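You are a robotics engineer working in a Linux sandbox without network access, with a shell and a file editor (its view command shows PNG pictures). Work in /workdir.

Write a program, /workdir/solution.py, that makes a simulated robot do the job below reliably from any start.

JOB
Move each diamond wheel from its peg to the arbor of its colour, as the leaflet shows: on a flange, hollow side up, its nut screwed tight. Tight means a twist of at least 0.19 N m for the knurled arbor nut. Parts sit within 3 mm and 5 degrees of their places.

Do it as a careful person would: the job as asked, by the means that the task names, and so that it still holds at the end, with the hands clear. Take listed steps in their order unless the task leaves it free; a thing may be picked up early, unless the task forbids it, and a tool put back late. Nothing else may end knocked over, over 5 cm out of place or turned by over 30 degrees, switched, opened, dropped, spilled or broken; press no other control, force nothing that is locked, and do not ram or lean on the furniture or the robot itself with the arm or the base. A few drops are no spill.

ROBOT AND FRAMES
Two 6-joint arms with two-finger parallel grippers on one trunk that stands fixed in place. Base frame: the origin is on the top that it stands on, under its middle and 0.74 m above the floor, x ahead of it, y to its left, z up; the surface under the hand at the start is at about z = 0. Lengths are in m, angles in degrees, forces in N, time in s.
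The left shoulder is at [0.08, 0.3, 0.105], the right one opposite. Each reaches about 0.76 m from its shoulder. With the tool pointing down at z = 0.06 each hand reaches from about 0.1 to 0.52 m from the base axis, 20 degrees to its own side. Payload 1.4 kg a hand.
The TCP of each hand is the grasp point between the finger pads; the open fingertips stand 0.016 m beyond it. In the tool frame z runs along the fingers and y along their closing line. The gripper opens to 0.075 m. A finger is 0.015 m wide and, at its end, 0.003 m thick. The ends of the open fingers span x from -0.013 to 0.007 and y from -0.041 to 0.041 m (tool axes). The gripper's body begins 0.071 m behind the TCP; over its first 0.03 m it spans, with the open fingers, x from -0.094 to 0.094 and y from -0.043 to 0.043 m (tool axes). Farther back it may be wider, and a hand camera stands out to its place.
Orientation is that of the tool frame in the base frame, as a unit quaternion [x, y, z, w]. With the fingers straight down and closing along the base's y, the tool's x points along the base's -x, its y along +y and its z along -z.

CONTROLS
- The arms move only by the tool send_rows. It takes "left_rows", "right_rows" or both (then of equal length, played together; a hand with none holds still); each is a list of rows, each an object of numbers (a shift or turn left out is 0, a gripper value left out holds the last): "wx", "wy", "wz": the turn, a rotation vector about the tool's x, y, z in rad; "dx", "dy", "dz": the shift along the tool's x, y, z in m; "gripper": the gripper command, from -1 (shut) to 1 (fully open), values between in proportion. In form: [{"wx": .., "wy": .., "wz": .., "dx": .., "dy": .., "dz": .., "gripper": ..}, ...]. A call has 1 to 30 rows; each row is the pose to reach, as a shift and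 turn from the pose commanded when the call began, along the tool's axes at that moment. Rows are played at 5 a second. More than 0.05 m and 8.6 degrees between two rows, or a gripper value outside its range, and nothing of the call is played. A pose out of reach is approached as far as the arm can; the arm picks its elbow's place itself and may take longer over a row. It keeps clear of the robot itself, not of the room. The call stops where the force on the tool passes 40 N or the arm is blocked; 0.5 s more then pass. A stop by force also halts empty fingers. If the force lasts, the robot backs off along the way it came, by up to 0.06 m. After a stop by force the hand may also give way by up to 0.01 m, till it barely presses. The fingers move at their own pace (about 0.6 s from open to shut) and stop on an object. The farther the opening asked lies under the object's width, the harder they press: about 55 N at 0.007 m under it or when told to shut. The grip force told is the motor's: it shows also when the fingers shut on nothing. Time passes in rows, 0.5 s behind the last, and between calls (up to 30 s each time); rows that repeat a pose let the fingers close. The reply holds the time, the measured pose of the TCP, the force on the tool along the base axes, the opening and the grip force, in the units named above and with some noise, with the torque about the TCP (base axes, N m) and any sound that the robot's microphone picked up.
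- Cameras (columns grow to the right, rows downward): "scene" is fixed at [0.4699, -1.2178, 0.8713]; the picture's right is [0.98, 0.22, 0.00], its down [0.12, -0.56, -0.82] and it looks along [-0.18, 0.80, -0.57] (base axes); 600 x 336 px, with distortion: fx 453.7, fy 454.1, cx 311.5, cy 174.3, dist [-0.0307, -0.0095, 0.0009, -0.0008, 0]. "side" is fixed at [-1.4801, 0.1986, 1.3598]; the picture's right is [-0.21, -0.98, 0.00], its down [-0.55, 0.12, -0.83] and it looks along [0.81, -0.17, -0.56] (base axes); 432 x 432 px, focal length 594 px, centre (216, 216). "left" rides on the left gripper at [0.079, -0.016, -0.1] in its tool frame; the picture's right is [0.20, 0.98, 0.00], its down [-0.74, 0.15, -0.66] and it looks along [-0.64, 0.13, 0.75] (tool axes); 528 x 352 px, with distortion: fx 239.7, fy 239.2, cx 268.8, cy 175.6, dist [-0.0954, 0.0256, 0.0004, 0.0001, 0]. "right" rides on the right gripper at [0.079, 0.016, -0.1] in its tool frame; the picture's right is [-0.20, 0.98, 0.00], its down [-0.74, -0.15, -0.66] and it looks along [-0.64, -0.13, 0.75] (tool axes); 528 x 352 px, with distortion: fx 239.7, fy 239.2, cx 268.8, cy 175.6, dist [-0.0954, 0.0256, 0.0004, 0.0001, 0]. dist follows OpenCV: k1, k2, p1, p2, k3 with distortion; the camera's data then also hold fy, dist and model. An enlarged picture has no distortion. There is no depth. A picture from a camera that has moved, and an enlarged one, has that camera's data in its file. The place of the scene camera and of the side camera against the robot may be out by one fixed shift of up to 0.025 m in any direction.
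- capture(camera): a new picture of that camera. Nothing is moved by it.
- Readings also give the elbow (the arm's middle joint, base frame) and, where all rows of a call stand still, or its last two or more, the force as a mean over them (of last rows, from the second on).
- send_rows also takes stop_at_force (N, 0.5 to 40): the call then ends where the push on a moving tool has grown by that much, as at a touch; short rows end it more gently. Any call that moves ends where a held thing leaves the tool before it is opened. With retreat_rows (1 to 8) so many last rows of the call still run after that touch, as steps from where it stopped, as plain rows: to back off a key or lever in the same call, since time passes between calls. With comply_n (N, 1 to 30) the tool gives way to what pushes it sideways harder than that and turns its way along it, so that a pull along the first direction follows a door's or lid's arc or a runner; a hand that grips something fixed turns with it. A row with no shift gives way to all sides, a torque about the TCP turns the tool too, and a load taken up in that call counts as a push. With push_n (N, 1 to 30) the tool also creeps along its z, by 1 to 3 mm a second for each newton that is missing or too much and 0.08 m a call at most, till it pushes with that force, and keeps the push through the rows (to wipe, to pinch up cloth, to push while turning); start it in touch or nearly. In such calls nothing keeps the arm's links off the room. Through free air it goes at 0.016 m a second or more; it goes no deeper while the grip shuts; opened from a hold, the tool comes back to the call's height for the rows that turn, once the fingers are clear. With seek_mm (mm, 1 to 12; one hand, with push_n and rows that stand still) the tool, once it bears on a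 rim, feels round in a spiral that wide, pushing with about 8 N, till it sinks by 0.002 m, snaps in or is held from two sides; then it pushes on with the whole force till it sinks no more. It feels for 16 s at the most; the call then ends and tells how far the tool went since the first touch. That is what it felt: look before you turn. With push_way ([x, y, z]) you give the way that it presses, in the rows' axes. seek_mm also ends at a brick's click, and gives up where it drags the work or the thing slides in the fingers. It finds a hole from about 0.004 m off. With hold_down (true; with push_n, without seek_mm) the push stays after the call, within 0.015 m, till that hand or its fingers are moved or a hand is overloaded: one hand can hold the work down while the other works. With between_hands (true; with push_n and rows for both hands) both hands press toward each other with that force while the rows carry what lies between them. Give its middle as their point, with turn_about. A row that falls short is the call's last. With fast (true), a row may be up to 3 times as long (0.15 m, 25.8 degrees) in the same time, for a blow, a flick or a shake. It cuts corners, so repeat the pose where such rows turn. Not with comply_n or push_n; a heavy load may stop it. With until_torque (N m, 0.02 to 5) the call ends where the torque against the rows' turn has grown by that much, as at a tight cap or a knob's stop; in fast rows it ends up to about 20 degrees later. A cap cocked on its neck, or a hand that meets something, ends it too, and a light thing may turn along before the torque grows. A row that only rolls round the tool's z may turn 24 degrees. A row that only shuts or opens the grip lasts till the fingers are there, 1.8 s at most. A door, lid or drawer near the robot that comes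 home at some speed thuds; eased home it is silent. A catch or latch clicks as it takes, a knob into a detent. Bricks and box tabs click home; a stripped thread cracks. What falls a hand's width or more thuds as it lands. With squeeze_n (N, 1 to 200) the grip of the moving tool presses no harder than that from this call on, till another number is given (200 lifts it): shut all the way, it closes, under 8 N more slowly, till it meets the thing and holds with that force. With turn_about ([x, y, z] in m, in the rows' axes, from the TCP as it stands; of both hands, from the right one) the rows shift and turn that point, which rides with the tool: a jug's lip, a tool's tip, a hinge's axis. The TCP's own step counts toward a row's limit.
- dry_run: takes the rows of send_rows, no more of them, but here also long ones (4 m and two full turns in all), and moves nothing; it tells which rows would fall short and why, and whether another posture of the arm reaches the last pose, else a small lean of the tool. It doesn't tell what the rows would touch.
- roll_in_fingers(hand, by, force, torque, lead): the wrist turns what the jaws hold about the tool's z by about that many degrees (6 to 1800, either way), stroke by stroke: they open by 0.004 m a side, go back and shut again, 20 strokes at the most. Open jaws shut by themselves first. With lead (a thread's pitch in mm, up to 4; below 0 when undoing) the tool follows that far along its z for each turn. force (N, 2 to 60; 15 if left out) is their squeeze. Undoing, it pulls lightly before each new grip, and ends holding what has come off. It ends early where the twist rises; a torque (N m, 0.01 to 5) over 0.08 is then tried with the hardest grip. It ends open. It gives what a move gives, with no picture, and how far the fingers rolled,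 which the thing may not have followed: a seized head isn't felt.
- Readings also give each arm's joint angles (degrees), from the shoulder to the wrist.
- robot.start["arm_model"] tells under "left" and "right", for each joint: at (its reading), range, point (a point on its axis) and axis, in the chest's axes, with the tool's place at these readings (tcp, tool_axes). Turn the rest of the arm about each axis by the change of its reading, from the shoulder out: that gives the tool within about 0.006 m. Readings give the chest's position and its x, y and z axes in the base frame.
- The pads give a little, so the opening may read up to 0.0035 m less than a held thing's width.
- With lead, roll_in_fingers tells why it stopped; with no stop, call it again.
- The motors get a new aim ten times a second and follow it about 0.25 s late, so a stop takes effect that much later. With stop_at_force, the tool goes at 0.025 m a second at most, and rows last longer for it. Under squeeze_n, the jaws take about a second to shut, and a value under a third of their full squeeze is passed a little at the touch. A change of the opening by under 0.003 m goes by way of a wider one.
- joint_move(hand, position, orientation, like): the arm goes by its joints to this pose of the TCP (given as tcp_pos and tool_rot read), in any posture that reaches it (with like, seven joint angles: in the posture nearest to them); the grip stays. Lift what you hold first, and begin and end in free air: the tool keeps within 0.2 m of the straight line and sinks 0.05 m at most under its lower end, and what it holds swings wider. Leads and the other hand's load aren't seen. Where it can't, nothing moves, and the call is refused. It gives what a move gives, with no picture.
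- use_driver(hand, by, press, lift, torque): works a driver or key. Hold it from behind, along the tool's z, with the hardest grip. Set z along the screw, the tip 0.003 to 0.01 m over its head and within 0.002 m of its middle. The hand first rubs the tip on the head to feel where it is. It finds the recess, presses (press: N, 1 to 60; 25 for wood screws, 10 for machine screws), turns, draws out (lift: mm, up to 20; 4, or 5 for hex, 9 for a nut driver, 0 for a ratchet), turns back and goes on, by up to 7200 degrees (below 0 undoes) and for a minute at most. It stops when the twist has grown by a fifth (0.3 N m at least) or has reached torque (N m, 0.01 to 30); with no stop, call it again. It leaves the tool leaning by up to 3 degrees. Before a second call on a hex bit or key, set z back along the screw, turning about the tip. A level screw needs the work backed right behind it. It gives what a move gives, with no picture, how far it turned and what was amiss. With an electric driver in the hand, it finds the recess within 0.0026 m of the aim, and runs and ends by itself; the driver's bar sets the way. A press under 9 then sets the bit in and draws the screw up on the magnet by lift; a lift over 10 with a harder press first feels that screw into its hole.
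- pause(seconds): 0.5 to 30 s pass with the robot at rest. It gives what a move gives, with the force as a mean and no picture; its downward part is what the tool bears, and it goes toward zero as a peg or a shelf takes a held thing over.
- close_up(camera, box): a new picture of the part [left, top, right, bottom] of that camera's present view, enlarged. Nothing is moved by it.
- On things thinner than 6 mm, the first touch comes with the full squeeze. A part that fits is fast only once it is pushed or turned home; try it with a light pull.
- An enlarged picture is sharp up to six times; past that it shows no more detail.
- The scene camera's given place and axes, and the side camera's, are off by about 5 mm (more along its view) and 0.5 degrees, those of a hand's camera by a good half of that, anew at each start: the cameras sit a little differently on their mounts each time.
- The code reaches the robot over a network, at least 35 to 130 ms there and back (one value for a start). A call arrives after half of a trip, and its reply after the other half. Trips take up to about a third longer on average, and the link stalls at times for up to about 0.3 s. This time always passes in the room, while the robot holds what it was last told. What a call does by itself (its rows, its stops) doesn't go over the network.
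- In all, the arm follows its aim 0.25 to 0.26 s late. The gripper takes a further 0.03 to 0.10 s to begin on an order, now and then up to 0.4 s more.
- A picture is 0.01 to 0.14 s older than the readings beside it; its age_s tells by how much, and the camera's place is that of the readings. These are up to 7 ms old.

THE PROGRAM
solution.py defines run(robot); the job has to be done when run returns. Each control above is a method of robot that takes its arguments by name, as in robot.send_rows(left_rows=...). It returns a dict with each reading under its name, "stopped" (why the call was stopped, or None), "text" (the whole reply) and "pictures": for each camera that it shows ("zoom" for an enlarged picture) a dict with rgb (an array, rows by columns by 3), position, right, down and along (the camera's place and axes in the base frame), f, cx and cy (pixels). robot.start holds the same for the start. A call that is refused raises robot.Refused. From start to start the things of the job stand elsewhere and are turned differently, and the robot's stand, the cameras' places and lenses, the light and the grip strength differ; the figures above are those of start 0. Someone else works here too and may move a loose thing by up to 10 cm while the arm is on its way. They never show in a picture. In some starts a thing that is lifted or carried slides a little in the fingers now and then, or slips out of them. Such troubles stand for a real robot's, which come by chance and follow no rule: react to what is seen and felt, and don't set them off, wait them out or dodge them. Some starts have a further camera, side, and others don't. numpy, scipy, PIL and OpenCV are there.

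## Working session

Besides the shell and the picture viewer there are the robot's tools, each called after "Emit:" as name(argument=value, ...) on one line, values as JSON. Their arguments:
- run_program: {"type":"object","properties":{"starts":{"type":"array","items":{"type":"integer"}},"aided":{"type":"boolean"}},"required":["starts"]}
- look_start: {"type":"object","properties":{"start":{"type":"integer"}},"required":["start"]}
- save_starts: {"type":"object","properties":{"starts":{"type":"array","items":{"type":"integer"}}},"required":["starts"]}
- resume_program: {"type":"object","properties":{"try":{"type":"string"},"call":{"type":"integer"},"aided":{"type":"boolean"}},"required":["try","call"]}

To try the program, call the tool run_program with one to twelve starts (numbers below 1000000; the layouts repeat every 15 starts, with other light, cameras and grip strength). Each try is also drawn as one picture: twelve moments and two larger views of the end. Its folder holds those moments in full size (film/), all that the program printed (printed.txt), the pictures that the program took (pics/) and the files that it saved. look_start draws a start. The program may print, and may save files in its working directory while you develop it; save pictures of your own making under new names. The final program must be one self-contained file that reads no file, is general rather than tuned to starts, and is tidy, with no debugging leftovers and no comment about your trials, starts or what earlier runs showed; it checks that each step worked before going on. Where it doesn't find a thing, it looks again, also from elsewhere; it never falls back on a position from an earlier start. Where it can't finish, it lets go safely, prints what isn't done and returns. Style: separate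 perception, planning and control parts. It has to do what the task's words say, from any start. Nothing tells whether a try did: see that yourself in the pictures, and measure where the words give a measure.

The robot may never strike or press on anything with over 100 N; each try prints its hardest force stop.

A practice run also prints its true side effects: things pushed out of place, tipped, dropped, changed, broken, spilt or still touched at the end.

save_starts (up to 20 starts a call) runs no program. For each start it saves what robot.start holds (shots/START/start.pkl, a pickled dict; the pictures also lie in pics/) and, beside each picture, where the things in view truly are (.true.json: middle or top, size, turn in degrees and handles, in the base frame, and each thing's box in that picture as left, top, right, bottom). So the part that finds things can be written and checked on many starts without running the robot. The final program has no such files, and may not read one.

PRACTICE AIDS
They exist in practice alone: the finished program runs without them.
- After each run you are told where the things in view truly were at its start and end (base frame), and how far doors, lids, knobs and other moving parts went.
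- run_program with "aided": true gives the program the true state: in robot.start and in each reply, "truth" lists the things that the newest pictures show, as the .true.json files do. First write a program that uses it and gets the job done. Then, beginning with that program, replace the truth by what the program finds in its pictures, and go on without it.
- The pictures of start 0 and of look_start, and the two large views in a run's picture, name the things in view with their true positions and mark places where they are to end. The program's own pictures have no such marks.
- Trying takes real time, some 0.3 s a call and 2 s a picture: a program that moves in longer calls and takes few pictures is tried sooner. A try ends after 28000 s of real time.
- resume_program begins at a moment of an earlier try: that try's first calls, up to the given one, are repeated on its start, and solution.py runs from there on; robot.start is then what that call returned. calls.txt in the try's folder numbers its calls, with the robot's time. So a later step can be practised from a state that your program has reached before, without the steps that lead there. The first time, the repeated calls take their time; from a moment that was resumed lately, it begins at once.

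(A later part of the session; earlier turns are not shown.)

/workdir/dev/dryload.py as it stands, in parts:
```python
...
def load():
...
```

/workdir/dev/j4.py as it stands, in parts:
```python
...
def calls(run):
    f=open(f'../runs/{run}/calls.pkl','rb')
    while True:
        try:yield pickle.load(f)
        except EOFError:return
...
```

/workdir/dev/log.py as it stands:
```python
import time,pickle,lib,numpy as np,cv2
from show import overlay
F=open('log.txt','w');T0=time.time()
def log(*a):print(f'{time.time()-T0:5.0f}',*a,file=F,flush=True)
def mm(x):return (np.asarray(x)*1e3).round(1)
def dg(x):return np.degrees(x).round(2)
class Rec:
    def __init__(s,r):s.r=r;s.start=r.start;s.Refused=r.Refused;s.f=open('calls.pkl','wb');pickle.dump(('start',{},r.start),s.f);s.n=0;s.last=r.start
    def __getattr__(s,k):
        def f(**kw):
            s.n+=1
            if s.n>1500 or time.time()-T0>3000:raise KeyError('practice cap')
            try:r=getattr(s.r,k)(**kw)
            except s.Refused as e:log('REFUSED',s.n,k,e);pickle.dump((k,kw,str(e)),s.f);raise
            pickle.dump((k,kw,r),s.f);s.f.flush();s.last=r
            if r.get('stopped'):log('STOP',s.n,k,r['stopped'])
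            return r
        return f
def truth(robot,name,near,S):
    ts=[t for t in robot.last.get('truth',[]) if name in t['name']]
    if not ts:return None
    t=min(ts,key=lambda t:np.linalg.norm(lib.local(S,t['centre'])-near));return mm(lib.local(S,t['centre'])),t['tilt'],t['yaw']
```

```bash
cd /workdir; cat src/80_job.py
```

```text
# ----------------------------------------------------------------- control: the skills

DRAG_PRESS = 6                       # N
TURNING_SQUEEZE = 25                 # N: the pads slip on the knurl before the thread takes harm
PROOF_TWIST = 0.55                   # N m as read: the 0.19 asked for, the wrist's friction and a margin


def upright_at(arm, point, wanted=UP):
    """The tool's pose that puts the held part's foot at a point, with its axis as wanted."""
    part = arm.tool @ arm.load[1]
    part = nudge(part, np.r_[np.cross(part[:3, 2], wanted), point - part[:3, 3]])
    return part @ inverse(arm.load[1])


class Skills:
    """What one hand does with a part: take it, put it down, set it on an arbor, screw it tight."""

    def __init__(self, room, eyes, arm):
        self.room, self.eyes, self.arm = room, eyes, arm

    def approach(self, reach):
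        """Travel to the posture from which the hand is to come down."""
        arm = self.arm
        arm.travel_to(reach.joints, onward=[arm.model.joints_for(reach.place @ inverse(reach.grip.hold))])
        if abs(arm.joints - reach.joints).max() > 2.8 * DEG:
            arm.mover.shunned.append(reach.joints)
            raise Setback(f"a joint of the {arm.name} arm fell short")

    def move(self, part, transfer):
        """Move a part as planned, if it still lies as the plan has it."""
        if not self.reach_for(part, transfer.pick):
            return
        if transfer.pick.grip.width:
            self.take(part, transfer.pick)
            self.put(transfer.goal)
        else:
            self.drag(part, transfer.goal)

    def reach_for(self, part, pick):
        """Bring the fingers down to a part, after a last look at it. Tells whether it was found in place."""
        arm = self.arm
        arm.set_jaws(pick.opening)
        self.approach(pick)
        missing = len(self.room.missing)
        if not self.eyes.measure(arm, part) or len(self.room.missing) > missing or part.seat in self.room.arbors:
            return False
        turn, moved = np.cross(pick.place[:3, 2], part.pose[:3, 2]), part.at - pick.place[:3, 3]
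        tool = nudge(pick.place, np.r_[turn, moved]) @ inverse(pick.grip.hold)
        if length(moved) > 6 * MM or length(turn) > 6 * DEG:
            return False
        pads = np.array((0, 0, 0.01))
        arm.trim(pads, carry(tool, pads) + pick.way * PICK_RISE, 2.5 * MM, 12 * MM)
        arm.mover.shunned.append(arm.model.joints_for(tool))         # should this fail, try another way next
        arm.slide_to(shift(*pick.way * 2.5 * MM) @ tool)
        arm.trim(pads, carry(tool, pads), 1.2 * MM, 1.3 * MM)
        if length(carry(arm.tool, pads) - carry(tool, pads)) > 5 * MM:
            arm.rise(PICK_RISE, pick.way)
            raise Setback(f"the fingers did not get to the {part}")
        return True

    def take(self, part, pick):
        """Close the fingers on a part and lift it clear."""
        arm = self.arm
        arm.set_jaws(0, squeeze_n=200)
        if abs(arm.opening - pick.grip.width) > 4 * MM:
            arm.set_jaws(pick.opening)
            arm.rise(PICK_RISE, pick.way)
            raise Setback(f"the fingers did not close on the {part}")
        arm.mover.shunned.clear()
        hold = inverse(arm.tool) @ part.pose
        squaring = np.cross(hold[:3, 2], hold[:3, 2] * (1, 0, 1))    # the jaws square the part and centre it
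        hold = nudge(hold, np.r_[squaring, 0, pick.grip.hold[1, 3] - hold[1, 3], 0])
        post = self.room.post_in(part)
        part.held, part.seat, arm.load, arm.grip = True, None, (part, hold), pick.grip
        arm.rise(max(PICK_RISE, post.shape.height + HOVER - part.at[2] if post else 0))

    def drag(self, part, goal):
        """Press the fingertips on a part and pull it over the bench."""
        arm, pull = self.arm, goal.pose[:3, 3] - part.at
        line = arm.model.joints_for(pose(at=np.clip(np.arange(-8, 17) / 16, 0, 1)[:, None] * pull) @ arm.tool)
        arm.play(line + arm.command - arm.joints, push_n=DRAG_PRESS, push_way=(-arm.tool[2, :3]).tolist())
        arm.in_step = False
        self.room.place(part, goal.pose)
        arm.rise(goal.rise)
        if not self.eyes.measure(arm, part) or length(goal.pose[:3, 3] - part.at) > 0.7 * length(pull):
            raise Setback(f"the {part} did not come along")
        arm.mover.shunned.clear()

    def see_load(self, goal):
        part = self.arm.load[0]
        if not self.arm.holds():
            raise Setback(f"the {part} slipped out of the fingers")
        focus = [ball_round(goal.arbor.at + UP * 0.02, 0.04)] if goal.arbor else []
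        if not self.eyes.measure_load(self.arm, focus) and goal.arbor:
            raise Setback(f"the {part} does not show clearly in the fingers")

    def put(self, goal):
        """Carry the held part to a goal, let it go there and see that it stays."""
        arm, part = self.arm, self.arm.load[0]
        for _ in range(3):
            hold = arm.load[1]
            ways = reaches(arm.mover, arm.grip._replace(hold=hold), goal.pose, goal.rise, spare=0)
            if not ways:
                raise Setback(f"the {part} cannot be put down as it is held")
            self.approach(ways[0])
            self.see_load(goal)
            if length(gap(hold, arm.load[1]) * (0.05, 0.05, 0.05, 1, 1, 1)) < 8 * MM:
                break
        if goal.arbor:
            self.thread_on(goal)
        self.lower(goal)
        arm.set_jaws(ways[0].opening)
        arm.load = None
        self.room.place(part, goal.pose)
        if part.kind != "nut" or not goal.arbor:
            arm.rise(goal.rise, ways[0].way)
        if not self.eyes.measure(arm, part) or part.seat is not goal.arbor:
            raise Setback(f"the {part} did not come to rest as it should")

    def thread_on(self, goal):
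        """Bring the held part's bore over the stud and down until the stud is inside."""
        arm, top = self.arm, goal.arbor.at + UP * STUD_TOP
        for aside in np.vstack([0 * UP, circle(4) * 1.3 * MM]) @ arm.tool[:3, :3].T * (1, 1, 0):
            arm.slide_to(upright_at(arm, top + UP * 8 * MM))
            self.see_load(goal)
            mouth = arm.load[1][:3, 3]
            sinking = arm.swings(mouth)[1]
            arm.trim(mouth, top + aside + sinking * 4.5 * MM / sinking[2], 0.6 * MM, 2 * MM)
            pressed = arm.raised((top - carry(arm.tool, mouth))[2] - 9 * MM)
            arm.follow([pressed], 3 * MM, free=False)
            for radius in (2 * MM, 5 * MM, 0):
                if carry(arm.tool, mouth)[2] < top[2] - 5 * MM:
                    return
                if radius:
                    rocking = circle(8)[:, :2] * radius / length(arm.swings(mouth)[3:5]) @ np.eye(6)[3:5]
                    arm.follow([pressed, *(pressed + rocking), pressed], radius * 0.5, free=False)
            arm.rise(HOVER)
        raise Setback(f"the {arm.load[0]} did not go over the stud")

    def lower(self, goal):
        """Let the held part down until it is on its seat, or all but."""
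        arm, foot = self.arm, goal.pose[:3, 3]
        for press in (0, 2 * MM, 4 * MM):
            arm.slide_to(upright_at(arm, foot - UP * press, goal.pose[:3, 2]), free=False)
            if (arm.tool @ arm.load[1])[2, 3] < foot[2] + 1.5 * MM:
                break

    def screw(self, nut):
        """Run a nut down its thread stroke by stroke, until it is on the wheel and stands the twist."""
        arm, arbor = self.arm, nut.seat
        ways = plan_stroke(arm.mover, nut, arbor)
        if len(ways) < 6:
            raise Setback("the hand has no room to turn the nut")
        hold, middle = ways[0].grip.hold, len(ways) // 2
        opening = ways[0].grip.width + 18 * MM
        tools = np.array([way.place for way in ways]) @ inverse(hold)

        def postures(height):
            return arm.model.joints_for(shift(z=height - SEATS["nut"]) @ tools)

        def take_hold(index, height, squeeze):
            stroke = postures(height + MM)
            here = np.argmin(abs(stroke[:, 5] - arm.joints[5]))
            arm.follow(stroke[np.linspace(here, index, abs(here - index) + 1).round().astype(int)], 0.033)
            arm.trim(hold[:3, 3], arbor.at + UP * (height + MM), 1.8 * MM, 2.5 * MM)
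            arm.set_jaws(0, squeeze_n=squeeze)
            if abs(arm.opening - ways[0].grip.width) > 4 * MM:
                arm.set_jaws(opening)
                raise Setback("the fingers did not close on the nut")

        if length(arm.tool[:3, 3] - carry(nut.pose, UP * 0.04)) > 0.012:
            above = reaches(arm.mover, ways[0].grip, nut.pose, PICK_RISE, [nut])
            if not above:
                raise Setback("the hand has no room above the nut")
            arm.travel_to(above[0].joints, opening)
            arm.slide_to(above[0].place @ inverse(hold))
        arm.set_jaws(opening)
        height = np.clip(nut.at[2], SEATS["nut"], THREAD_TOP)
        advance = THREAD_LEAD * (len(ways) - 1) / 48
        for _ in range(int(10 * MM / advance)):
            take_hold(0, height, TURNING_SQUEEZE)
            height = max(height - advance, SEATS["nut"])
            arm.follow(postures(height - 1.5 * MM), 0.033, free=False)
            resisted = -arm.twist > 0.2
            arm.set_jaws(opening)
            if resisted:
                take_hold(middle - 1, height, 200)
                twist = self.test_twist(arbor)
                arm.set_jaws(opening)
                if twist > PROOF_TWIST:
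                    break
        else:
            twist = 0
        arm.rise(PICK_RISE)
        self.room.place(nut, shift(z=height) @ arbor.pose)
        if not self.eyes.measure(arm, nut) or nut.seat is not arbor or nut.at[2] > SEATS["nut"] + 2.5 * MM:
            raise Setback("the nut did not come down on the wheel")
        if twist <= PROOF_TWIST:
            raise Setback("the nut did not get tight")
        nut.tight = True

    def test_twist(self, arbor):
        """Turn the held nut a little farther. Gives the twist that it stood."""
        arm = self.arm
        tool, offset = arm.tool, arm.command - arm.joints
        for turn in np.arange(4, 21, 2) * DEG:
            turned = arbor.pose @ hinge(2, -turn) @ inverse(arbor.pose) @ tool
            arm.play([arm.model.joints_for(turned) + offset] * 3)
            if -arm.twist > PROOF_TWIST:
                break
        return -arm.twist


# -------------------------------------------------------------------- control: the job

def first_look(pictures):
    """The room as some pictures show it, or None where the station does not show in them."""
    views = {name: View(picture) for name, picture in pictures.items()}
    cameras = {name: camera_pose(picture) for name, picture in pictures.items()}
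    plate = find_plate(views.values(), cameras.values())
    if plate is None:
        return None
    room = Room(inverse(plate))
    shots = {name: Shot([views[name]], room.stand @ cameras[name], spread((3 if name in FEET else 1) * DEG, 19 * MM))
             for name in views}
    for arbor, colour in zip(room.arbors, colour_order(shots.values(), 0, 15 * MM)):
        arbor.colour = colour
    for peg, colour in zip(room.pegs, colour_order(shots.values(), PEG_ROW, 38 * MM)):
        room.missing.append(Body("wheel", WHEEL, None, colour))
        room.place(room.missing[0], shift(z=PEG_SEAT) @ peg.pose)
    room.missing = [Body(kind, SHAPES[kind], None) for kind in ("nut", "flange") for _ in room.arbors]
    aligned = {}
    for name, shot in shots.items():
        camera = align_by_paint(views[name], shot.camera, shot.cov, room.bodies())
        fit = fit_scene(shot.views, camera, shot.cov, room.bodies(), 5 * MM)
        if sum(is_seen(fit, body) for body in room.bodies() if body.colour is not None) >= 2:
            aligned[name] = Shot(shot.views, fit.camera, fit.camera_cov)
    near = [shot for name, shot in aligned.items() if name != "side"]
    leaflet = find_leaflet(near, room.leaflet.pose, (0.13, 0.056, 8 * DEG))
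    if leaflet is None:
        return None
    plates = np.array([cameras[name] @ inverse(shot.camera) for name, shot in aligned.items()])
    row = np.array([0.1 if name in FEET else 1 for name in aligned]) @ plates[:, :3, 0]
    room.stand = inverse(hinge(2, np.arctan2(row[1], row[0]), plates[:, :3, 3].mean(0) * (1, 1, 0)))
    room.leaflet.pose = leaflet
    room.cameras = {name: shot[1:] for name, shot in aligned.items() if name not in FEET}
    return room


class Job:
    """The whole job: look round, then flanges, wheels and nuts, each step tried again if it fails."""

    def __init__(self, robot, room):
        self.robot, self.room = robot, room
        self.arms = sorted((Arm(robot, name, room) for name in FEET), key=lambda arm: length(arm.model.foot[:2, 3]))
        self.eyes = Eyes(robot, room, self.arms)
        self.random = np.random.default_rng(0)
        self.working, self.awake = None, []
        self.setbacks = Counter()    # for each part, and for each kind when nothing could be done
        self.given_up = set()        # parts that a whole survey did not find

    def use(self, arm):
        """Make an arm the working one: the other goes to rest, and this one gets to know itself."""
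        other = next(each for each in self.arms if each is not arm)
        if self.working is not arm:
            other.mover.other_arm = arm.balls()
            other.travel_to(other.mover.rest_posture())
            arm.mover.other_arm = other.balls()
            other.mover.other_arm = arm.mover.balls(arm.mover.rest_posture(), arm.mover.hand_balls(FULL_OPENING))
            self.working = arm
        if arm not in self.awake:
            self.wake(arm)
        return Skills(self.room, self.eyes, arm)

    def wake(self, arm):
        """Look at the station and at the fingers from several postures, to learn the arm's errors."""
        marks = np.array([post.at + UP * 0.075 for post in self.room.arbors + self.room.pegs])
        views = fingers = 0
        for turn in range(10):
            arm.travel_to(arm.mover.viewpoint(marks, np.ones(len(marks)), self.random), (0.045, 0.025, 0.06)[turn % 3])
            known = len(arm.model.sightings)
            shot = self.eyes.look(arm)
            if len(arm.model.sightings) > known:
                views += 1
                self.eyes.review(shot)
                self.eyes.search(arm.name, shot)
            fingers += fingers < 3 and self.eyes.study_fingers(arm)
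            if views >= 4 and (fingers >= 3 or turn >= 6):
                self.awake.append(arm)
                as_read = self.room.stand @ FEET[arm.name] @ link_poses(MIDDLE_POSTURE)[-1]
                self.room.stand = shift(*gap(as_read, arm.model.tool(MIDDLE_POSTURE))[3:5]) @ self.room.stand
                return
        raise Setback(f"the {arm.name} hand's camera does not see the station")

    def survey(self, enough):
        """Look over the bench, from one place after another, until enough has been found."""
        room, arm = self.room, self.use(self.working or self.arms[0]).arm
        cells = level_grid((-0.48, -0.3), (0.44, 0.38), 0.02, 0.03).reshape(-1, 3)
        cells = cells[room.space(cells) > 0]
        weights = sum(np.exp(-(length(cells - (0, 0.05, 0)) / 0.45) ** 2) if part.pose is None
                      else 0.1 + 10 * np.exp(-(length((cells - part.at)[:, :2]) / 0.11) ** 2) for part in room.missing)
        for turn in range(17):
            for name in room.cameras if turn % 4 == 3 and not enough() else ():
                self.eyes.overlook(name)
            if enough():
                return
            if turn in (9, 13):
                arm = self.use(next(each for each in self.arms if each is not arm)).arm
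            if turn:
                arm.travel_to(arm.mover.viewpoint(cells, weights, self.random))
            shot = self.eyes.look(arm)
            self.eyes.search(arm.name, shot)
            if turn:
                weights[well_shown(shot.camera, cells) & room.in_sight(cells, shot.camera[:3, 3])] *= 0.1

    def choices(self, kind):
        """Pairs of a loose part and an arbor that is ready for it, the most promising first."""
        room, below = self.room, list(SHAPES)[:list(SHAPES).index(kind)]
        arbors = [a for a in room.arbors if not room.on(a, kind) and all(room.on(a, lower) for lower in below)]
        pairs = [(part, arbor) for part in room.all_of(kind) for arbor in arbors
                 if part.seat not in room.arbors and part.colour in (None, arbor.colour)]
        foot = self.arms[0].model.foot[:3, 3]

        def rank(pair):
            part, arbor = pair
            in_the_way = any(length((part.middle - each.at)[:2]) < 0.08 for each in room.arbors)
            return self.setbacks[part] - 3 * in_the_way, length(part.at - foot), -length(arbor.at - foot)

        return sorted(pairs, key=rank)

    def step(self, kind):
        """One piece of work towards having that kind of part on every arbor."""
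        room = self.room
        for nut in room.all_of("nut") if kind == "nut" else ():
            if nut.seat in room.arbors and not nut.tight and self.setbacks[nut] < 8:
                self.setbacks[nut] += 1
                return self.use(self.arms[0]).screw(nut)
        if set(room.missing) - self.given_up:
            self.survey(lambda: not set(room.missing) - self.given_up)
            self.given_up = set(room.missing)
        for part, arbor in self.choices(kind):
            transfer = plan_transfer(room, self.arms, part, arbor)
            if transfer and transfer.arm not in self.awake:
                return self.use(transfer.arm)
            if transfer:
                skills = self.use(transfer.arm)
                self.setbacks[part] += 1
                skills.move(part, transfer)
                self.setbacks[part] -= 1
                return None
        self.start_afresh(kind)
        raise Setback(f"no {kind} can be brought to its arbor")

    def start_afresh(self, kind):
        """Forget what has failed, and where the loose parts of a kind lie."""
        self.setbacks[kind] += 1
        self.given_up = set()
        for arm in self.arms:
            arm.mover.shunned.clear()
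        for part in self.room.all_of(kind):
            if not part.seat:
                self.room.lose(part)

    def recover(self):
        """After a setback: get the hand clear, and put down what it still holds."""
        arm = self.working
        if arm is None:
            return
        arm.track_load()
        if arm.load and not arm.holds():
            self.room.lose(arm.load[0])
            arm.load = None
        if not arm.load and arm.opening < 5 * MM:
            arm.set_jaws(0.02)
        low = arm.mover.height(arm.joints, arm.mover.hand_balls(arm.opening, arm.load))
        if low < STUD_TOP + 5 * MM:
            arm.rise(STUD_TOP + HOVER - low)
        if arm.load:
            Skills(self.room, self.eyes, arm).put(plan_put_down(self.room, arm))

    def let_go(self):
        """Where nothing else helps: set the held part down on what is under it."""
        arm = self.working
        if arm and arm.load:
            way = arm.model.joints_for(pose(at=-UP * np.arange(0, 0.3, 2 * MM)[:, None]) @ arm.tool)
            centres, radii = arm.mover.balls(way, arm.mover.hand_balls(arm.opening, arm.load))
            room = np.minimum(self.room.distance(centres), centres[..., 2]) - radii
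            free = (room.min(1) > 2 * MM) & (joint_room(way) > -DEG)
            if free[0]:
                with contextlib.suppress(Setback):
                    arm.follow(way[np.cumprod(free) > 0], 0.009, free=False)
            arm.set_jaws(arm.grip.opening)
            self.room.lose(arm.load[0])
            arm.load = None
        self.recover()

    def undone(self, kind):
        return [arbor for arbor in self.room.arbors
                if not self.room.on(arbor, kind) or (kind == "nut" and not self.room.on(arbor, kind).tight)]

    def attempt(self, action, *arguments):
        """Do something; if it fails, be it by a fit or a plan that has no solution, get the hand free again."""
        for measure in (lambda: action(*arguments), self.recover, self.recover, self.recover, self.let_go):
            try:
                measure()
                return
            except (Setback, self.robot.Refused, ValueError, IndexError) as trouble:
                print(f"Setback: {trouble}.")

    def work(self):
        for name in self.room.cameras:
            self.attempt(self.eyes.overlook, name)
        self.attempt(self.survey, lambda: not self.room.missing)
        for kind in SHAPES:
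            for _ in range(45):
                if not self.undone(kind) or self.setbacks[kind] > 2:
                    break
                self.attempt(self.step, kind)
        for arm in self.awake:
            self.attempt(arm.travel_to, arm.mover.rest_posture())
        for kind in SHAPES:
            for arbor in self.undone(kind):
                print(f"Not done: the {kind} of the {arbor}.")


def look_round(robot):
    """The room: from the first pictures or, failing that, from new ones with the hands raised and turned."""
    room = first_look(robot.start["pictures"])
    for roll in (0, 50, -50, 100, -100):
        if room is not None:
            break
        for hand in FEET:
            swing = solve_joints(inverse(FEET[hand]) @ tool_reading(robot.start, hand))[0]
            with contextlib.suppress(robot.Refused):
                move_joints(robot, hand, np.r_[swing, np.array((-20, 85, 82, 0, roll)) * DEG])
        room = first_look({name: robot.capture(camera=name)["pictures"][name] for name in robot.start["pictures"]})
    return room


def run(robot):
    room = look_round(robot)
    if room is None:
        print("Not done: the arbors and the leaflet were not found, so nothing was mounted.")
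    else:
        Job(robot, room).work()
```

```bash
cd /workdir; cat src/70_arm.py; sed -n '/def plan_drag/,/^def /p' src/60_grips.py; sed -n 56,66p runs/022_start1022/calls.txt | cut -c1-600; ls runs/022_start1022 runs/022_start1022/pics | head -80
```

```text
# ------------------------------------------------------------------- control: the arms

def move_joints(robot, hand, joints):
    """Command a posture outright."""
    tool = FEET[hand] @ link_poses(joints)[-1]
    angles = joints / DEG * ((-1, 1, 1, 1, -1, -1) if hand == "left" else 1) + (0, 0, 0, 0, 90, 0)
    return robot.joint_move(hand=hand, position=tool[:3, 3].tolist(), like=np.insert(angles, 2, 0).tolist(),
                            orientation=Rotation.from_matrix(tool[:3, :3]).as_quat().tolist())


class Arm:
    """One arm: its readings, and moves that allow for the friction in its joints."""

    # About how far each motor's command leads its joint while it turns down, and up.
    LEAD = np.array([(-0.6, -1.55, -1.2, -1.15, -1.1, -0.8), (0.55, 1.1, 0.75, 1.5, 1.05, 0.85)]) * DEG

    def __init__(self, robot, name, room):
        self.robot, self.name = robot, name
        mount = inverse(tool_reading(robot.start, name)) @ camera_pose(robot.start["pictures"][name])
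        self.model = Calibration(room.stand @ FEET[name], mount)
        self.mover = Mover(room, name, self.model)
        self.lead = self.LEAD
        self.load = None             # the held part and its pose in the tool's frame
        self.grip = None             # the grip with which it was taken
        self.sense = np.zeros(6)
        self.read(robot.pause(seconds=0.5))
        self.command, self.in_step = self.reading, False

    def read(self, reply):
        self.reading = solve_joints(inverse(FEET[self.name]) @ tool_reading(reply, self.name))
        self.opening = reply[f"{self.name}_gripper_width"]
        self.twist = np.dot(reply[f"{self.name}_moment"], tool_reading(reply, self.name)[:3, 2])
        return reply

    @property
    def joints(self):
        return self.model.joints(self.reading, self.sense)

    @property
    def tool(self):
        return self.model.tool(self.joints)

    def balls(self):
        return self.mover.balls(self.joints, self.mover.hand_balls(self.opening))

    def holds(self):
        return self.opening > self.grip.width / 2

    def track_load(self):
        if self.load:
            self.load[0].pose = self.tool @ self.load[1]

    def relax(self):
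        """After a stop, command the posture that the arm is in, so that rows have a known start."""
        if not self.in_step:
            self.command = np.clip(self.reading, JOINT_LOW, JOINT_HIGH)
            with contextlib.suppress(self.robot.Refused):
                self.in_step = not self.read(move_joints(self.robot, self.name, self.command))["stopped"]
            if not self.in_step:
                self.command = self.reading

    def rows(self, commands, **grip):
        moves = gap(np.eye(4), inverse(link_poses(self.command)[-1]) @ link_poses(commands)[-1])
        rows = [dict(zip(("wx", "wy", "wz", "dx", "dy", "dz"), move), **grip) for move in moves.tolist()]
        return {f"{self.name}_rows": rows}

    def play(self, commands, opening=None, **options):
        """Send the motors through commanded postures. Gives why the arm stopped early, or None."""
        self.relax()
        commands = np.vstack([self.command, np.clip(commands, JOINT_LOW - (0, 0, 2 * DEG, 0, 0, 0), JOINT_HIGH)])
        tools = link_poses(commands)[-1]
        steps = gap(tools[:-1], tools[1:])
        pieces = 1 + np.maximum(length(steps[:, :3]) / (8 * DEG), length(steps[:, 3:]) / 0.045).astype(int)
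        commands = np.vstack([np.linspace(a, b, n + 1)[1:] for a, b, n in zip(commands, commands[1:], pieces)])
        grip = {} if opening is None else {"gripper": float(np.clip(2 * opening / FULL_OPENING - 1, -1, 1))}
        for batch in np.array_split(commands, -(-len(commands) // 30)):
            reply = self.read(self.robot.send_rows(**self.rows(batch, **grip), **options))
            self.command = batch[-1]
            if reply["stopped"] or "out of reach" in reply["text"]:
                self.in_step = False
                return reply["stopped"] or "out of reach"
        return None

    def rehearse(self, corners):
        """Ask the robot whether a way keeps clear of its body. Where it does not is shunned."""
        self.relax()
        path = spaced([self.command, *corners], 2 * DEG)
        path = path[travel(path, self.command) > 0.02]
        if not len(path):
            return True
        path = path[np.linspace(0, len(path) - 1, min(len(path), 30)).astype(int)]
        short = re.search(r"row (\d+): the arm would meet", self.robot.dry_run(**self.rows(path))["text"])
        if short:
            self.mover.shunned.append(path[int(short[1]) - 1])
        return not short

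    def paced(self, corners, stride):
        """Postures for rows along a chain of corners, gently started and ended."""
        path = spaced([self.joints, *corners], 0.5 * DEG)
        tools = self.model.tool(path)
        steps = gap(tools[:-1], tools[1:])
        covered = np.r_[0, np.cumsum(np.maximum(length(steps[:, 3:]), 0.25 * length(steps[:, :3])) + 1e-9)]
        ramp = np.arange(1, 4 + int(covered[-1] / stride))
        pace = np.cumsum(np.minimum(np.minimum(ramp / 2, ramp[::-1] / 4), 1))
        return np.stack([np.interp(covered[-1] * pace / pace[-1], covered, joint) for joint in path.T], -1)

    def follow(self, corners, stride, opening=None, free=True):
        """Go through postures, each joint led by what its friction takes, and come to rest.

        Where the move is free of contact, what it misses by corrects the leads.
        """
        resting = self.lead.mean(0)
        joints, sense, commands = self.joints, np.zeros(6), []
        for wanted in self.paced(corners, stride):
            turning = abs(wanted - joints) > 0.08 * DEG
            sense, joints = np.where(turning, np.sign(wanted - joints), sense), np.where(turning, wanted, joints)
            commands.append(joints + np.choose(sense.astype(int) + 1, (self.lead[0], resting, self.lead[1])))
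        before = self.reading
        stopped = self.play(commands + commands[-1:] * 3 + [joints + resting], opening)
        self.sense = np.where((sense != 0) & (abs(self.reading - before) > 0.15 * DEG), sense, self.sense)
        if stopped:
            raise Setback(f"the {self.name} arm was stopped: {stopped}")
        if free:
            miss = np.clip(joints - self.joints, -0.8 * DEG, 0.8 * DEG)
            miss *= np.where(abs(self.reading - before) < DEG, 1, 0.6)
            self.lead = np.clip(self.lead + [sense < 0, sense > 0] * miss, self.LEAD - 1.2 * DEG, self.LEAD + 1.2 * DEG)

    def travel_to(self, joints, opening=None, onward=()):
        """Go to a posture by a free way, if the robot will also go onward from there as given."""
        hand = self.mover.hand_balls(max(self.opening, opening or 0), self.load)
        for _ in range(5):
            route = self.mover.route(self.joints, joints, hand)
            if route is not None and self.rehearse([*route[1:], *onward]):
                return self.follow(route[1:], 0.02 if self.load else 0.035, opening)
            if route is None or travel(np.array([joints, *onward]), self.mover.shunned[-1]).min() < 0.03:
                break
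        self.mover.shunned.append(joints)
        raise Setback(f"the {self.name} arm finds no free way")

    def slide_to(self, tool, free=True):
        """Take the tool along a straight line."""
        line = nudge(self.tool, np.linspace(0, 1, 9)[1:, None] * gap(self.tool, tool))
        joints = self.model.joints_for(line)
        if joint_room(joints[-1]) < -3 * DEG:
            raise Setback(f"the {self.name} arm cannot reach")
        self.follow(joints, 0.009, free=free)

    def rise(self, height, way=UP):
        """Lift the tool along a straight line or, at the end of the arm's reach, by the shoulder."""
        above = shift(*height * way) @ self.tool
        if joint_room(self.model.joints_for(above)) > -DEG:
            self.slide_to(above, free=False)
        else:
            self.follow([self.raised(height)], 0.009, free=False)

    def raised(self, height):
        """The posture with the tool higher by that much, through the shoulder alone."""
        return self.joints + np.eye(6)[1] * height / min(self.swings(0 * UP)[1, 2], -0.1)

    def swings(self, point):
        """How a point of the tool's frame moves with each joint."""
        return (self.model.tool(self.joints + 1e-4 * np.eye(6)) - self.tool)[:, :3] @ np.r_[point, 1] / 1e-4

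    def trim(self, point, target, across, along):
        """Bring a point of the tool's frame to a target: across by the wrist, up or down by the shoulder."""
        used, stalls, nearest = [1, 3, 4], 0, np.inf
        for _ in range(8):
            swings, before, miss = self.swings(point)[used], self.reading, target - carry(self.tool, point)
            turns, nearest = np.linalg.solve(swings.T, miss), min(nearest, length(miss))
            turns *= abs(turns) * length(swings) > (along, across, across)
            turns[1:] *= turns[0] * swings[0, 2] < 3 * MM            # when too low, up first
            if not turns.any() or stalls > 2 or length(miss) > nearest + 5 * MM:
                break
            self.follow([self.joints + np.clip(turns, -3 * DEG, 3 * DEG) @ np.eye(6)[used]], 0.005)
            stalls = (stalls + 1) * (abs(self.reading - before).max() < 0.2 * DEG)

    def set_jaws(self, opening, **options):
        self.play([self.command] * (5 if options else 2), opening, **options)
def plan_drag(room, arms, part):
    """A pull of a flange, with the shut fingers on its top, out of a corner where no grip gets at it; or None."""
    if part.kind != "flange" or lean(part.pose) > 10 * DEG:
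        return None
    outs = circle(24)
    out = outs[np.argmax(sum(room.space(part.middle + far * outs, [part]) for far in (0.02, 0.04, 0.06)))]
    spot = shift(*part.at + 21 * MM * out + UP * FLANGE.height)
    options = []
    for arm, tilt in itertools.product(arms, np.arange(-45, 51, 5) * DEG):
        touch = Grip(hinge(1, np.pi + tilt, (5 * MM * np.sign(tilt), 0, 16.5 * MM)), 0, 0, tilt)
        for way in reaches(arm.mover, touch, spot, PICK_RISE, [part])[:1]:
            pick = way._replace(place=part.pose, grip=touch._replace(hold=touch.hold @ inverse(way.place) @ part.pose))
            options.append(Transfer(way.cost, arm, pick, Goal(shift(*0.035 * out) @ part.pose, PICK_RISE, None)))
    return min(options, key=lambda option: option.cost, default=None)


def plan_transfer(room, arms, part, arbor):
56 57.2 s close_up
57 60.2 s send_rows
58 62.3 s send_rows
59 67.9 s send_rows
60 68.8 s joint_move
61 71.4 s send_rows
62 71.5 s capture
63 71.7 s close_up
64 73.2 s send_rows
65 76.0 s send_rows
66 78.3 s send_rows
runs/022_start1022:
calls.pkl
calls.txt
film
film.png
log.txt
o
pics
printed.txt
solution.py

runs/022_start1022/pics:
047_right.json
047_right.png
052_right.json
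052_right.png
053_zoom.json
053_zoom.png
054_right.json
054_right.png
056_zoom.json
056_zoom.png
057_zoom.json
057_zoom.png
058_zoom.json
058_zoom.png
059_zoom.json
059_zoom.png
065_right.json
065_right.png
066_zoom.json
066_zoom.png
074_right.json
074_right.png
075_zoom.json
075_zoom.png
083_right.json
083_right.png
085_zoom.json
085_zoom.png
100_right.json
100_right.png
101_zoom.json
101_zoom.png
102_zoom.json
102_zoom.png
104_zoom.json
104_zoom.png
105_zoom.json
105_zoom.png
109_right.json
109_right.png
110_zoom.json
110_zoom.png
111_zoom.json
111_zoom.png
112_zoom.json
112_zoom.png
113_zoom.json
113_zoom.png
117_right.json
117_right.png
118_zoom.json
118_zoom.png
119_zoom.json
119_zoom.png
120_zoom.json
120_zoom.png
121_zoom.json
121_zoom.png
123_scene.json
123_scene.png
124_zoom.json
124_zoom.png
125_zoom.json
125_zoom.png
126_side.json
126_side.png
131_right.json
131_right.png
```

```bash
cd /workdir/dev; cat j4.py | head -20; python - <<'P'
import pickle
c=pickle.load(open('/workdir/runs/022_start1022/calls.pkl','rb'))
print(type(c), len(c) if hasattr(c,'__len__') else None)
P
cat wrap.py | head -150
```

```text
import pickle,numpy as np,glob
def calls(run):
    f=open(f'../runs/{run}/calls.pkl','rb')
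    while True:
        try:yield pickle.load(f)
        except EOFError:return
if __name__=='__main__':
  np.set_printoptions(suppress=True,linewidth=200,precision=0)
  for d in sorted(glob.glob('../runs/016_*')):
    A=[]
    for k,kw,r in calls(d[8:]):
        if k=='send_rows':
            h='left' if 'left_rows' in kw else 'right';a=r[h+'_joint angles'];A.append((a[4],a[6]))
    A=np.reshape(A,(-1,2));print(d[8:],np.array([A[abs(A[:,1]-c)<10,0].max(initial=0) for c in range(-100,101,20)]))
<class 'tuple'> 3
"""Logging wrapper round the library."""
import os,sys,time,re,traceback
import lib
from lib import *
from log import *
import truth as TR
from show import overlay
np.set_printoptions(suppress=True,linewidth=220)
G={}
def true_parts(robot):
    S=G['S'];out=[]
    for t in robot.last.get('truth',[]):
        for k in('flange','wheel','nut'):
            if k in t['name']:out.append((k,local(S,t['centre']),t.get('tilt'),t.get('yaw')))
    return out
def near_truth(part):
    ts=[t for t in true_parts(G['robot']) if t[0]==part.kind]
    if not ts or part.pose is None:return ''
    t=min(ts,key=lambda t:length(t[1]-part.middle))
    return f'true-seen {mm(t[1]-part.middle)} tilt {t[2]} yaw {t[3]}'
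def wrap(cls,name,before=None,after=None):
    f=getattr(cls,name)
    def g(*a,**k):
        t=time.process_time();b=before(*a,**k) if before else None
        r=f(*a,**k)
        if after:after(r,b,time.process_time()-t,*a,**k)
        return r
    setattr(cls,name,g)
def L(*a):
    G['t']=G['robot'].last.get('time',G.get('t',0));log(f"#{G['robot'].n} t{G['t']:.0f}",re.sub(' +',' ',' '.join(map(str,a)).replace('np.float64','').replace('array','')))
def snap(tag,room):
    sh=G['shot'];n=G['robot'].n
    cv2.imwrite(f'o/{n:04}_{tag}.jpg',np.hstack([cv2.resize(overlay(v,sh.camera,room.bodies()),(528,352)) for v in sh.views])[...,::-1])
def install():
    os.makedirs('o',exist_ok=True)
    def a_follow(r,j,t,arm,c,*a,**k):L('  mv',arm.name[0],dg(c[-1]-j).round(1),'err',dg(arm.joints-c[-1]).round(1),mm(arm.tool[:3,3]-arm.model.tool(c[-1])[:3,3]),'F',G['robot'].last[arm.name+'_force'],'tw',round(arm.twist,2),'w',mm(arm.opening))
    wrap(Arm,'follow',lambda arm,*a,**k:arm.joints,a_follow)
    wrap(Arm,'set_jaws',None,lambda r,b,t,arm,o,**k:L('  jaws',mm(o),mm(arm.opening)))
    wrap(Arm,'trim',None,lambda r,b,t,arm,p,target,*a:L(' trim',r,mm(carry(arm.tool,p)-target)))
    wrap(Mover,'route',None,lambda r,b,t,m,s,g,*a,**k:L(' route',None if r is None else len(r),dg(g).round(0),f'{t:.1f}s'))
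    wrap(Arm,'rehearse',None,lambda r,b,t,arm,c:r or L(' REHEARSAL failed',dg(arm.mover.shunned[-1]).round(0)))
    wrap(Room,'lose',lambda room,p:L(' LOSE',p,mm(p.at),sys._getframe(2).f_code.co_name,near_truth(p)))
    wrap(lib,'find_leaflet',None,lambda r,b,t,s,near,span:r is not None and abs(r-near).max()>0 and L(' leaflet',mm(r[:2,3]),dg(r[1,0])))
    wrap(Eyes,'examine',None,lambda r,b,t,*a:r[0]>.5 and L(' examined',round(r[0],2)))
    def a_look(sh,b,t,eyes,arm,focus=None):
        G['shot']=sh;g=gap(b[0],sh.camera);L(' look',arm.name[0],len(arm.model.sightings)>b[1],dg(g[:3]),mm(g[3:]),f'{t:.1f}s')
    wrap(Eyes,'look',lambda e,arm,focus=None:(arm.model.expect(arm.reading,arm.sense)[0],len(arm.model.sightings)),a_look)
    wrap(Eyes,'study_fingers',None,lambda r,b,t,e,arm:L(' fingers',r,dg(arm.model.values[6:12]),mm(arm.model.values[27:])))
    def a_fit(r,b,t,*a,**k):G['support']=r[0]
    wrap(Eyes,'best_fit',None,a_fit)
    def a_measure(r,b,t,e,arm,part):
        L('MEASURE',part,r,round(G['support'],2),mm(part.at),'moved',mm(part.at-b),'lean',dg(lean(part.pose)),'seat',part.seat,near_truth(part));snap('measure',e.room)
    wrap(Eyes,'measure',lambda e,arm,part:part.at.copy(),a_measure)
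    def a_load(r,b,t,e,arm,*a):
        part=arm.load[0];g=gap(b,arm.load[1]);L('LOAD',part,r,round(G['support'],2),mm(part.at),'slip',dg(g[:3]),mm(g[3:]),'lean',dg(lean(part.pose)),near_truth(part));snap('load',e.room)
    wrap(Eyes,'measure_load',lambda e,arm,*a:arm.load[1],a_load)
    def a_ident(r,b,t,e,shot,part,spot):
        trial=Body(part.kind,part.shape,r[1],part.colour)
        L(' ident',part,mm(spot),round(r[0],2),None if r[1] is None else (mm(trial.at),dg(lean(r[1]))),near_truth(trial),f'{t:.1f}s')
        if r[1] is not None:cv2.imwrite(f"o/{G['robot'].n:04}_ident.jpg",overlay(shot.views[-1],shot.camera,[trial])[...,::-1])
    wrap(Eyes,'identify',None,a_ident)
    def a_search(r,b,t,e,name,shot):G['shot']=shot;L('SEARCH missing',[str(p) for p in e.room.missing],f'{t:.1f}s');snap('search',e.room)
    wrap(Eyes,'search',None,a_search)
    def a_plan(r,b,t,room,arms,part,arbor):
        L('PLAN',part,mm(part.at),'->',arbor,None if r is None else (r.arm.name,round(r.cost,2),dg(r.pick.grip.tilt),mm(r.pick.opening),dg(r.pick.joints).round(0),mm(r.goal.pose[:3,3])),f'{t:.1f}s')
    wrap(lib,'plan_transfer',None,a_plan)
    for n in('reach_for','drag','take','put','thread_on','lower','screw'):
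        wrap(Skills,n,(lambda n:lambda *a,**k:L('==',n))(n))
    wrap(Skills,'test_twist',None,lambda r,b,t,*a:L('TWIST',r))
    def b_step(job,*a):
        L('STEP',*a);r=job.robot
        for o in [job,job.eyes]+job.arms:o.robot=None
        try:pickle.dump(job,open(f'o/{r.n:04}_job.pkl','wb'))
        finally:
            for o in [job,job.eyes]+job.arms:o.robot=r
    wrap(Job,'step',b_step);wrap(Job,'recover',b_step)
    def say(*a):
        if sys.exc_info()[0] in(ValueError,IndexError,np.linalg.LinAlgError):L(traceback.format_exc())
        L('PRINT',*a);G.setdefault('said',{}).setdefault(re.sub(r'Setback: |stopped in row \d+ \(\w+ hand\): |; the commanded.*|the \w+ arm was stopped: ','',a[0])[:60],[]).append(G['robot'].n)
    lib.print=say
def begin(robot):
    robot=G['robot']=Rec(robot);N=int(re.search(r'start(\d+)',os.getcwd()).group(1));G['S']=TR.station(N);G['N']=N
    install();import stress;stress.install(G,L,N);return robot
def run(robot):
    robot=begin(robot)
    try:lib.run(robot)
    except Exception:
        L(traceback.format_exc());print(traceback.format_exc()[-60:])
    L('END');print(*[f'{k} {v[:4]}x{len(v)};' for k,v in G.get('said',{}).items()],'calls',robot.n,'real',round(time.time()-T0),'cpu',round(time.process_time()))
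def resume(robot,run,n,kind,steps):
    robot=begin(robot);robot.n=n
    job=pickle.load(open(f'/workdir/runs/{run}/o/{n:04}_job.pkl','rb'))
    for o in [job,job.eyes]+job.arms:o.robot=robot
    try:
        if job.working.load:job.attempt(job.recover)
        for _ in range(steps):
            if job.undone(kind):job.attempt(job.step,kind)
    except Exception:
        L(traceback.format_exc());print(traceback.format_exc()[-300:])
    L('END');print(*[f'{k} {v[:4]}x{len(v)};' for k,v in G.get('said',{}).items()])
```

```bash
cd /workdir/dev; python - <<'P'
from j4 import *
C=list(calls('022_start1022'))
print(len(C))
for i,(k,kw,r) in enumerate(C):
    if 'push_n' in kw:
        for j in (i-1,i,i+1):
            print(j,C[j][0]); print(C[j][2]['text'][:1200] if 'text' in C[j][2] else C[j][2]);print()
        print(kw['right_rows'][0],kw['right_rows'][-1],kw['push_way'])
P
ls ../runs/022_start1022/o | head -40
```

```text
89
17 send_rows
time: 62.3
left_tcp_pos: [0.0603, 0.6116, 0.4224]
left_tool_rot: [0.624, -0.622, -0.333, -0.334]
left_force: [0.8, -1.7, -4.6]
left_moment: [0.07, -0.03, 0.09]
left_gripper_width: 0.075
left_grasp_force: 0.1
left_joint angles: [-90.0, -0.2, 0.0, 41.6, 82.4, 90.1, 0.2]
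left_elbow: [0.06, 0.319, 0.369]
right_tcp_pos: [0.0999, -0.1649, 0.0354]
right_tool_rot: [-0.213, 0.973, 0.043, 0.078]
right_force: [-0.2, -3.5, 0.4]
right_moment: [0.06, -0.01, -0.02]
right_gripper_width: 0.0
right_grasp_force: 37.5
right_joint angles: [66.9, -30.2, 0.0, 146.2, 54.8, 94.5, 41.9]
right_elbow: [0.0161, -0.404, 0.3332]
right joints allow a turn about the tool's z of: [70.0, -30.0]
chest position: [0.0002, 0.0, 0.105]
chest axes: [[1.0, 0.0, 0.0], [0.0, 1.0, 0.0], [0.0, 0.0, 1.0]]

18 send_rows
time: 67.9
left_tcp_pos: [0.0603, 0.6115, 0.4226]
left_tool_rot: [0.624, -0.623, -0.333, -0.334]
left_force: [1.2, -0.5, -3.7]
left_moment: [0.09, -0.04, 0.05]
left_gripper_width: 0.075
left_grasp_force: 0.1
left_joint angles: [-90.0, -0.2, 0.0, 41.5, 82.4, 90.0, 0.1]
left_elbow: [0.06, 0.319, 0.369]
right_tcp_pos: [0.1085, -0.1697, 0.0305]
right_tool_rot: [-0.216, 0.976, 0.013, 0.028]
right_force: [-6.9, -3.7, 7.6]
right_moment: [-0.19, 0.08, -0.02]
right_gripper_width: 0.0
right_grasp_force: 37.3
right_joint angles: [60.5, -22.5, 0.0, 143.8, 55.5, 91.4, 35.6]
right_elbow: [0.0201, -0.3711, 0.349]
right joints allow a turn about the tool's z of: [80.0, -30.0]
chest position: [0.0002, 0.0, 0.105]
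chest axes: [[1.0, 0.0, 0.0], [0.0, 1.0, -0.0001], [0.0, 0.0001, 1.0]]

19 joint_move
time: 68.8
left_tcp_pos: [0.0603, 0.6116, 0.4228]
left_tool_rot: [0.624, -0.622, -0.333, -0.334]
left_force: [0.7, -1.9, -3.8]
left_moment: [0.09, -0.02, 0.04]
left_gripper_width: 0.075
left_grasp_force: 0.1
left_joint angles: [-90.0, -0.2, 0.0, 41.5, 82.4, 90.0, 0.1]
left_elbow: [0.06, 0.319, 0.369]
right_tcp_pos: [0.1043, -0.1674, 0.0312]
right_tool_rot: [-0.213, 0.977, 0.02, 0.02]
right_force: [-2.6, 0.1, -0.3]
right_moment: [0.05, 0.08, -0.07]
right_gripper_width: 0.0
right_grasp_force: 37.2
right_joint angles: [61.0, -22.6, 0.0, 143.8, 55.5, 90.2, 36.3]
right_elbow: [0.0201, -0.3711, 0.349]
chest position: [0.0002, 0.0, 0.105]
chest axes: [[1.0, 0.0, 0.0], [0.0, 1.0, 0.0], [0.0, 0.0, 1.0]]

{'wx': 7.392813764533123e-07, 'wy': 8.185722399243504e-07, 'wz': -8.655905842978232e-08, 'dx': 2.0482458368276113e-07, 'dy': -1.8884141374242436e-07, 'dz': -3.565563171797903e-08} {'wx': 0.012890275878365503, 'wy': -0.007871841390820996, 'wz': -0.0015850768264169556, 'dx': -0.035328878913129025, 'dy': -0.00014351785881126788, 'dz': 0.004552524357353158} [0.072631860209696, 0.00729339897673713, 0.9973321508975054]
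0041_job.pkl
0046_ident.jpg
0046_job.pkl
0046_measure.jpg
0048_ident.jpg
0049_ident.jpg
0050_ident.jpg
0051_ident.jpg
0051_search.jpg
0056_measure.jpg
0063_ident.jpg
0063_job.pkl
0063_measure.jpg
0065_job.pkl
0070_ident.jpg
0070_measure.jpg
0079_job.pkl
0081_job.pkl
0083_ident.jpg
0084_ident.jpg
0085_ident.jpg
0086_ident.jpg
0086_search.jpg
0090_ident.jpg
0091_ident.jpg
0092_ident.jpg
0093_ident.jpg
0093_search.jpg
0097_ident.jpg
0098_ident.jpg
0099_ident.jpg
0100_ident.jpg
0100_search.jpg
0103_ident.jpg
0103_search.jpg
0109_measure.jpg
0118_load.jpg
0121_load.jpg
0129_measure.jpg
```

```bash
cd /workdir; sed -n 75,182p src/20_shapes.py
```

```text
        return hidden

    def distance(self, points):
        radius, z = length(points[..., :2]), points[..., 2]
        best = np.full(radius.shape, np.inf)
        for inner, outer, bottom, top in self.tubes:
            across = np.maximum(radius - outer, inner - radius) if inner else radius - outer
            best = np.minimum(best, corner_distance(np.stack([across, np.maximum(z - top, bottom - z)], -1)))
        return best


def corner_distance(beyond):
    """Signed distance from a solid, given how far a point lies beyond its faces."""
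    return length(np.maximum(beyond, 0)) + np.minimum(beyond.max(-1), 0)


def rectangle_rows(x, y, z, channel, sense, spacing):
    corners = np.array([(x[0], y[0], z), (x[1], y[0], z), (x[1], y[1], z), (x[0], y[1], z)]) * MM
    return [line_rows(a, b, np.cross(unit(b - a), UP), channel, sense, 2 + int(length(b - a) / MM / spacing))
            for a, b in zip(corners, np.roll(corners, -1, 0))]


BENCH_LOW, BENCH_HIGH, WALL_Y = np.array([-0.54, -0.33]), np.array([0.5, 0.45]), 0.47
PITCH = 130 * MM                     # between neighbouring arbors, and pegs
PEG_ROW = 145 * MM
THREAD_TOP, THREAD_LEAD, STUD_TOP = 55 * MM, 1.5 * MM, 67 * MM
PEG_SEAT = 24 * MM

ARBOR = Shape(
    tubes=[(0, 36, 12, 15), (0, 17, 15, 28), (0, 10, 28, 66)],
    rings=[(36, 15, FAR, OWN, MORE), (36, 12.5, NEAR, OWN, MORE), (16.8, 27.7, FAR, OWN, LESS),
           (8.4, 66.9, BOTH, GREY, EITHER)],
    walls=[(9.9, 30, 64, GREY, EITHER)],
    lines=rectangle_rows((-35, 35), (-53.4, -38.8), 12, OWN, MORE, 6))
PEG = Shape(
    tubes=[(0, 20, 8, 24), (0, 9, 24, 39.5)],
    rings=[(8.2, 40, BOTH, GREY, EITHER)])
PLATES = Shape(lines=rectangle_rows((-200, 200), (-55, 55), 11.5, GREY, EITHER, 12))
FLANGE = Shape(
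    tubes=[(11, 25, 0, 14)],
    rings=[(24.8, 13.8, FAR, GREY, EITHER), (24.5, 14, NEAR, GREY, EITHER), (11.25, 13.8, BOTH, GREY, EITHER),
           (25, 0.3, NEAR, GREY, EITHER), (11, 0.3, FAR, GREY, EITHER)],
    under=[(24.8, 0.3, BOTH, GREY, EITHER), (11.25, 0.3, BOTH, GREY, EITHER), (25, 13.8, NEAR, GREY, EITHER)],
    walls=[(25, 1, 13, GREY, EITHER)])
WHEEL = Shape(
    tubes=[(11, 37.5, 0, 8), (30.5, 37.5, 8, 28)],
    rings=[(37.3, 27.8, FAR, GREY, EITHER), (37.3, 26, NEAR, OWN, LESS), (37.3, 0.2, NEAR, OWN, MORE),
           (30.5, 28, NEAR, OWN, MORE), (30.5, 26, FAR, OWN, MORE), (11, 8, NEAR, OWN, LESS)],
    under=[(37.3, 0.2, FAR, OWN, MORE), (37.3, 26, NEAR, OWN, MORE), (11, 0, BOTH, GREY, EITHER)],
    walls=[(37.3, 1, 25, OWN, MORE)])
NUT = Shape(
    tubes=[(0, 17, 0, 4), (0, 14, 4, 26), (0, 19, 26, 44)],
    rings=[(18.8, 43.4, FAR, VIVID, EITHER), (18, 43.9, NEAR, GREY, LESS), (18.7, 43.2, NEAR, GREY, MORE),
           (18.9, 26.7, NEAR, VIVID, EITHER), (16.9, 0.3, NEAR, VIVID, LESS), (16.9, 3.4, FAR, VIVID, LESS)],
    under=[(19, 43.5, NEAR, VIVID, LESS), (19, 26.5, FAR, VIVID, LESS), (16.8, 0.2, FAR, VIVID, EITHER),
           (16.9, 3.4, NEAR, VIVID, EITHER), (11, 0, BOTH, GREY, EITHER)],
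    walls=[(19, 27, 42, VIVID, LESS), (14, 5, 25, VIVID, LESS)])
SHAPES = {"flange": FLANGE, "wheel": WHEEL, "nut": NUT}                   # in the leaflet's order
SEATS = {"flange": 28 * MM, "wheel": 42 * MM, "nut": 50 * MM}             # their heights on an arbor
LEAFLET_SIZE = np.array([210, 98, 268]) * MM        # half width, half depth, height
LEAFLET_FACE = hinge(0, 60 * DEG, (0, -96 * MM, 6 * MM))
LEAFLET = Shape(lines=[turned_rows(LEAFLET_FACE, rows)
                       for rows in rectangle_rows((-210, 210), (0, 303), 0, GREY, MORE, 12)])


def finger_shape(opening):
    """The outlines of both fingertips in the tool's frame."""
    tip, tip_outer, knee = (6.2, 0, 15.3), (6.2, 2.8, 15.3), (8.5, 6.3, -14.3)
    heel, spine = (-5.2, 0, 14.8), (-21, -0.4, -6)
    outline = [(tip, tip_outer, (1, 0, 1), 10), (tip_outer, knee, (0, 1, 0), 14),
               (tip, heel, (0, -1, 0), 6), (heel, spine, (0, -1, 0), 10)]
    rows = []
    for side, (a, b, out, count) in itertools.product((1, -1), outline):
        mirror, offset = np.array([1, side, 1]), np.array([0, side * opening / 2, 0])
        rows.append(line_rows(mirror * a * MM + offset, mirror * b * MM + offset, mirror * out, GREY, LESS, count))
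    return Shape(lines=rows)


def gripper_hulls(opening):
    """Convex pieces that cover what the hand camera sees of its own gripper."""
    def slab(front, back, thickness, z):
        return list(itertools.product((front, back), (-1, thickness), [z]))
    knee = slab(9.5, -29, 7.5, -14)
    pieces = [slab(7, -6, 4, 16.5) + knee, knee + slab(10, -70, 28, -66)]
    body = [itertools.product((-94, -14), (-half, half), (-110, front)) for half, front in ((52, -52), (95, -75))]
    return [np.array(piece) * (1, side, 1) * MM + (0, side * opening / 2, 0)
            for piece in pieces for side in (1, -1)] + [np.array(list(box)) * MM for box in body]


class Body:
    """A thing in the room: where it is believed to be and how surely (None: fixed)."""

    def __init__(self, kind, shape, frame, colour=None, cov=None):
        self.kind, self.shape, self.pose, self.colour, self.cov = kind, shape, frame, colour, cov
        self.held = self.tight = False
        self.seat = None             # the peg or arbor that it is on

    @property
    def at(self):
        return self.pose[:3, 3]

    @property
    def middle(self):
        return carry(self.pose, UP * self.shape.height / 2)

    def __str__(self):
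        return self.kind if self.colour is None else f"{COLOURS[self.colour]} {self.kind}"
```

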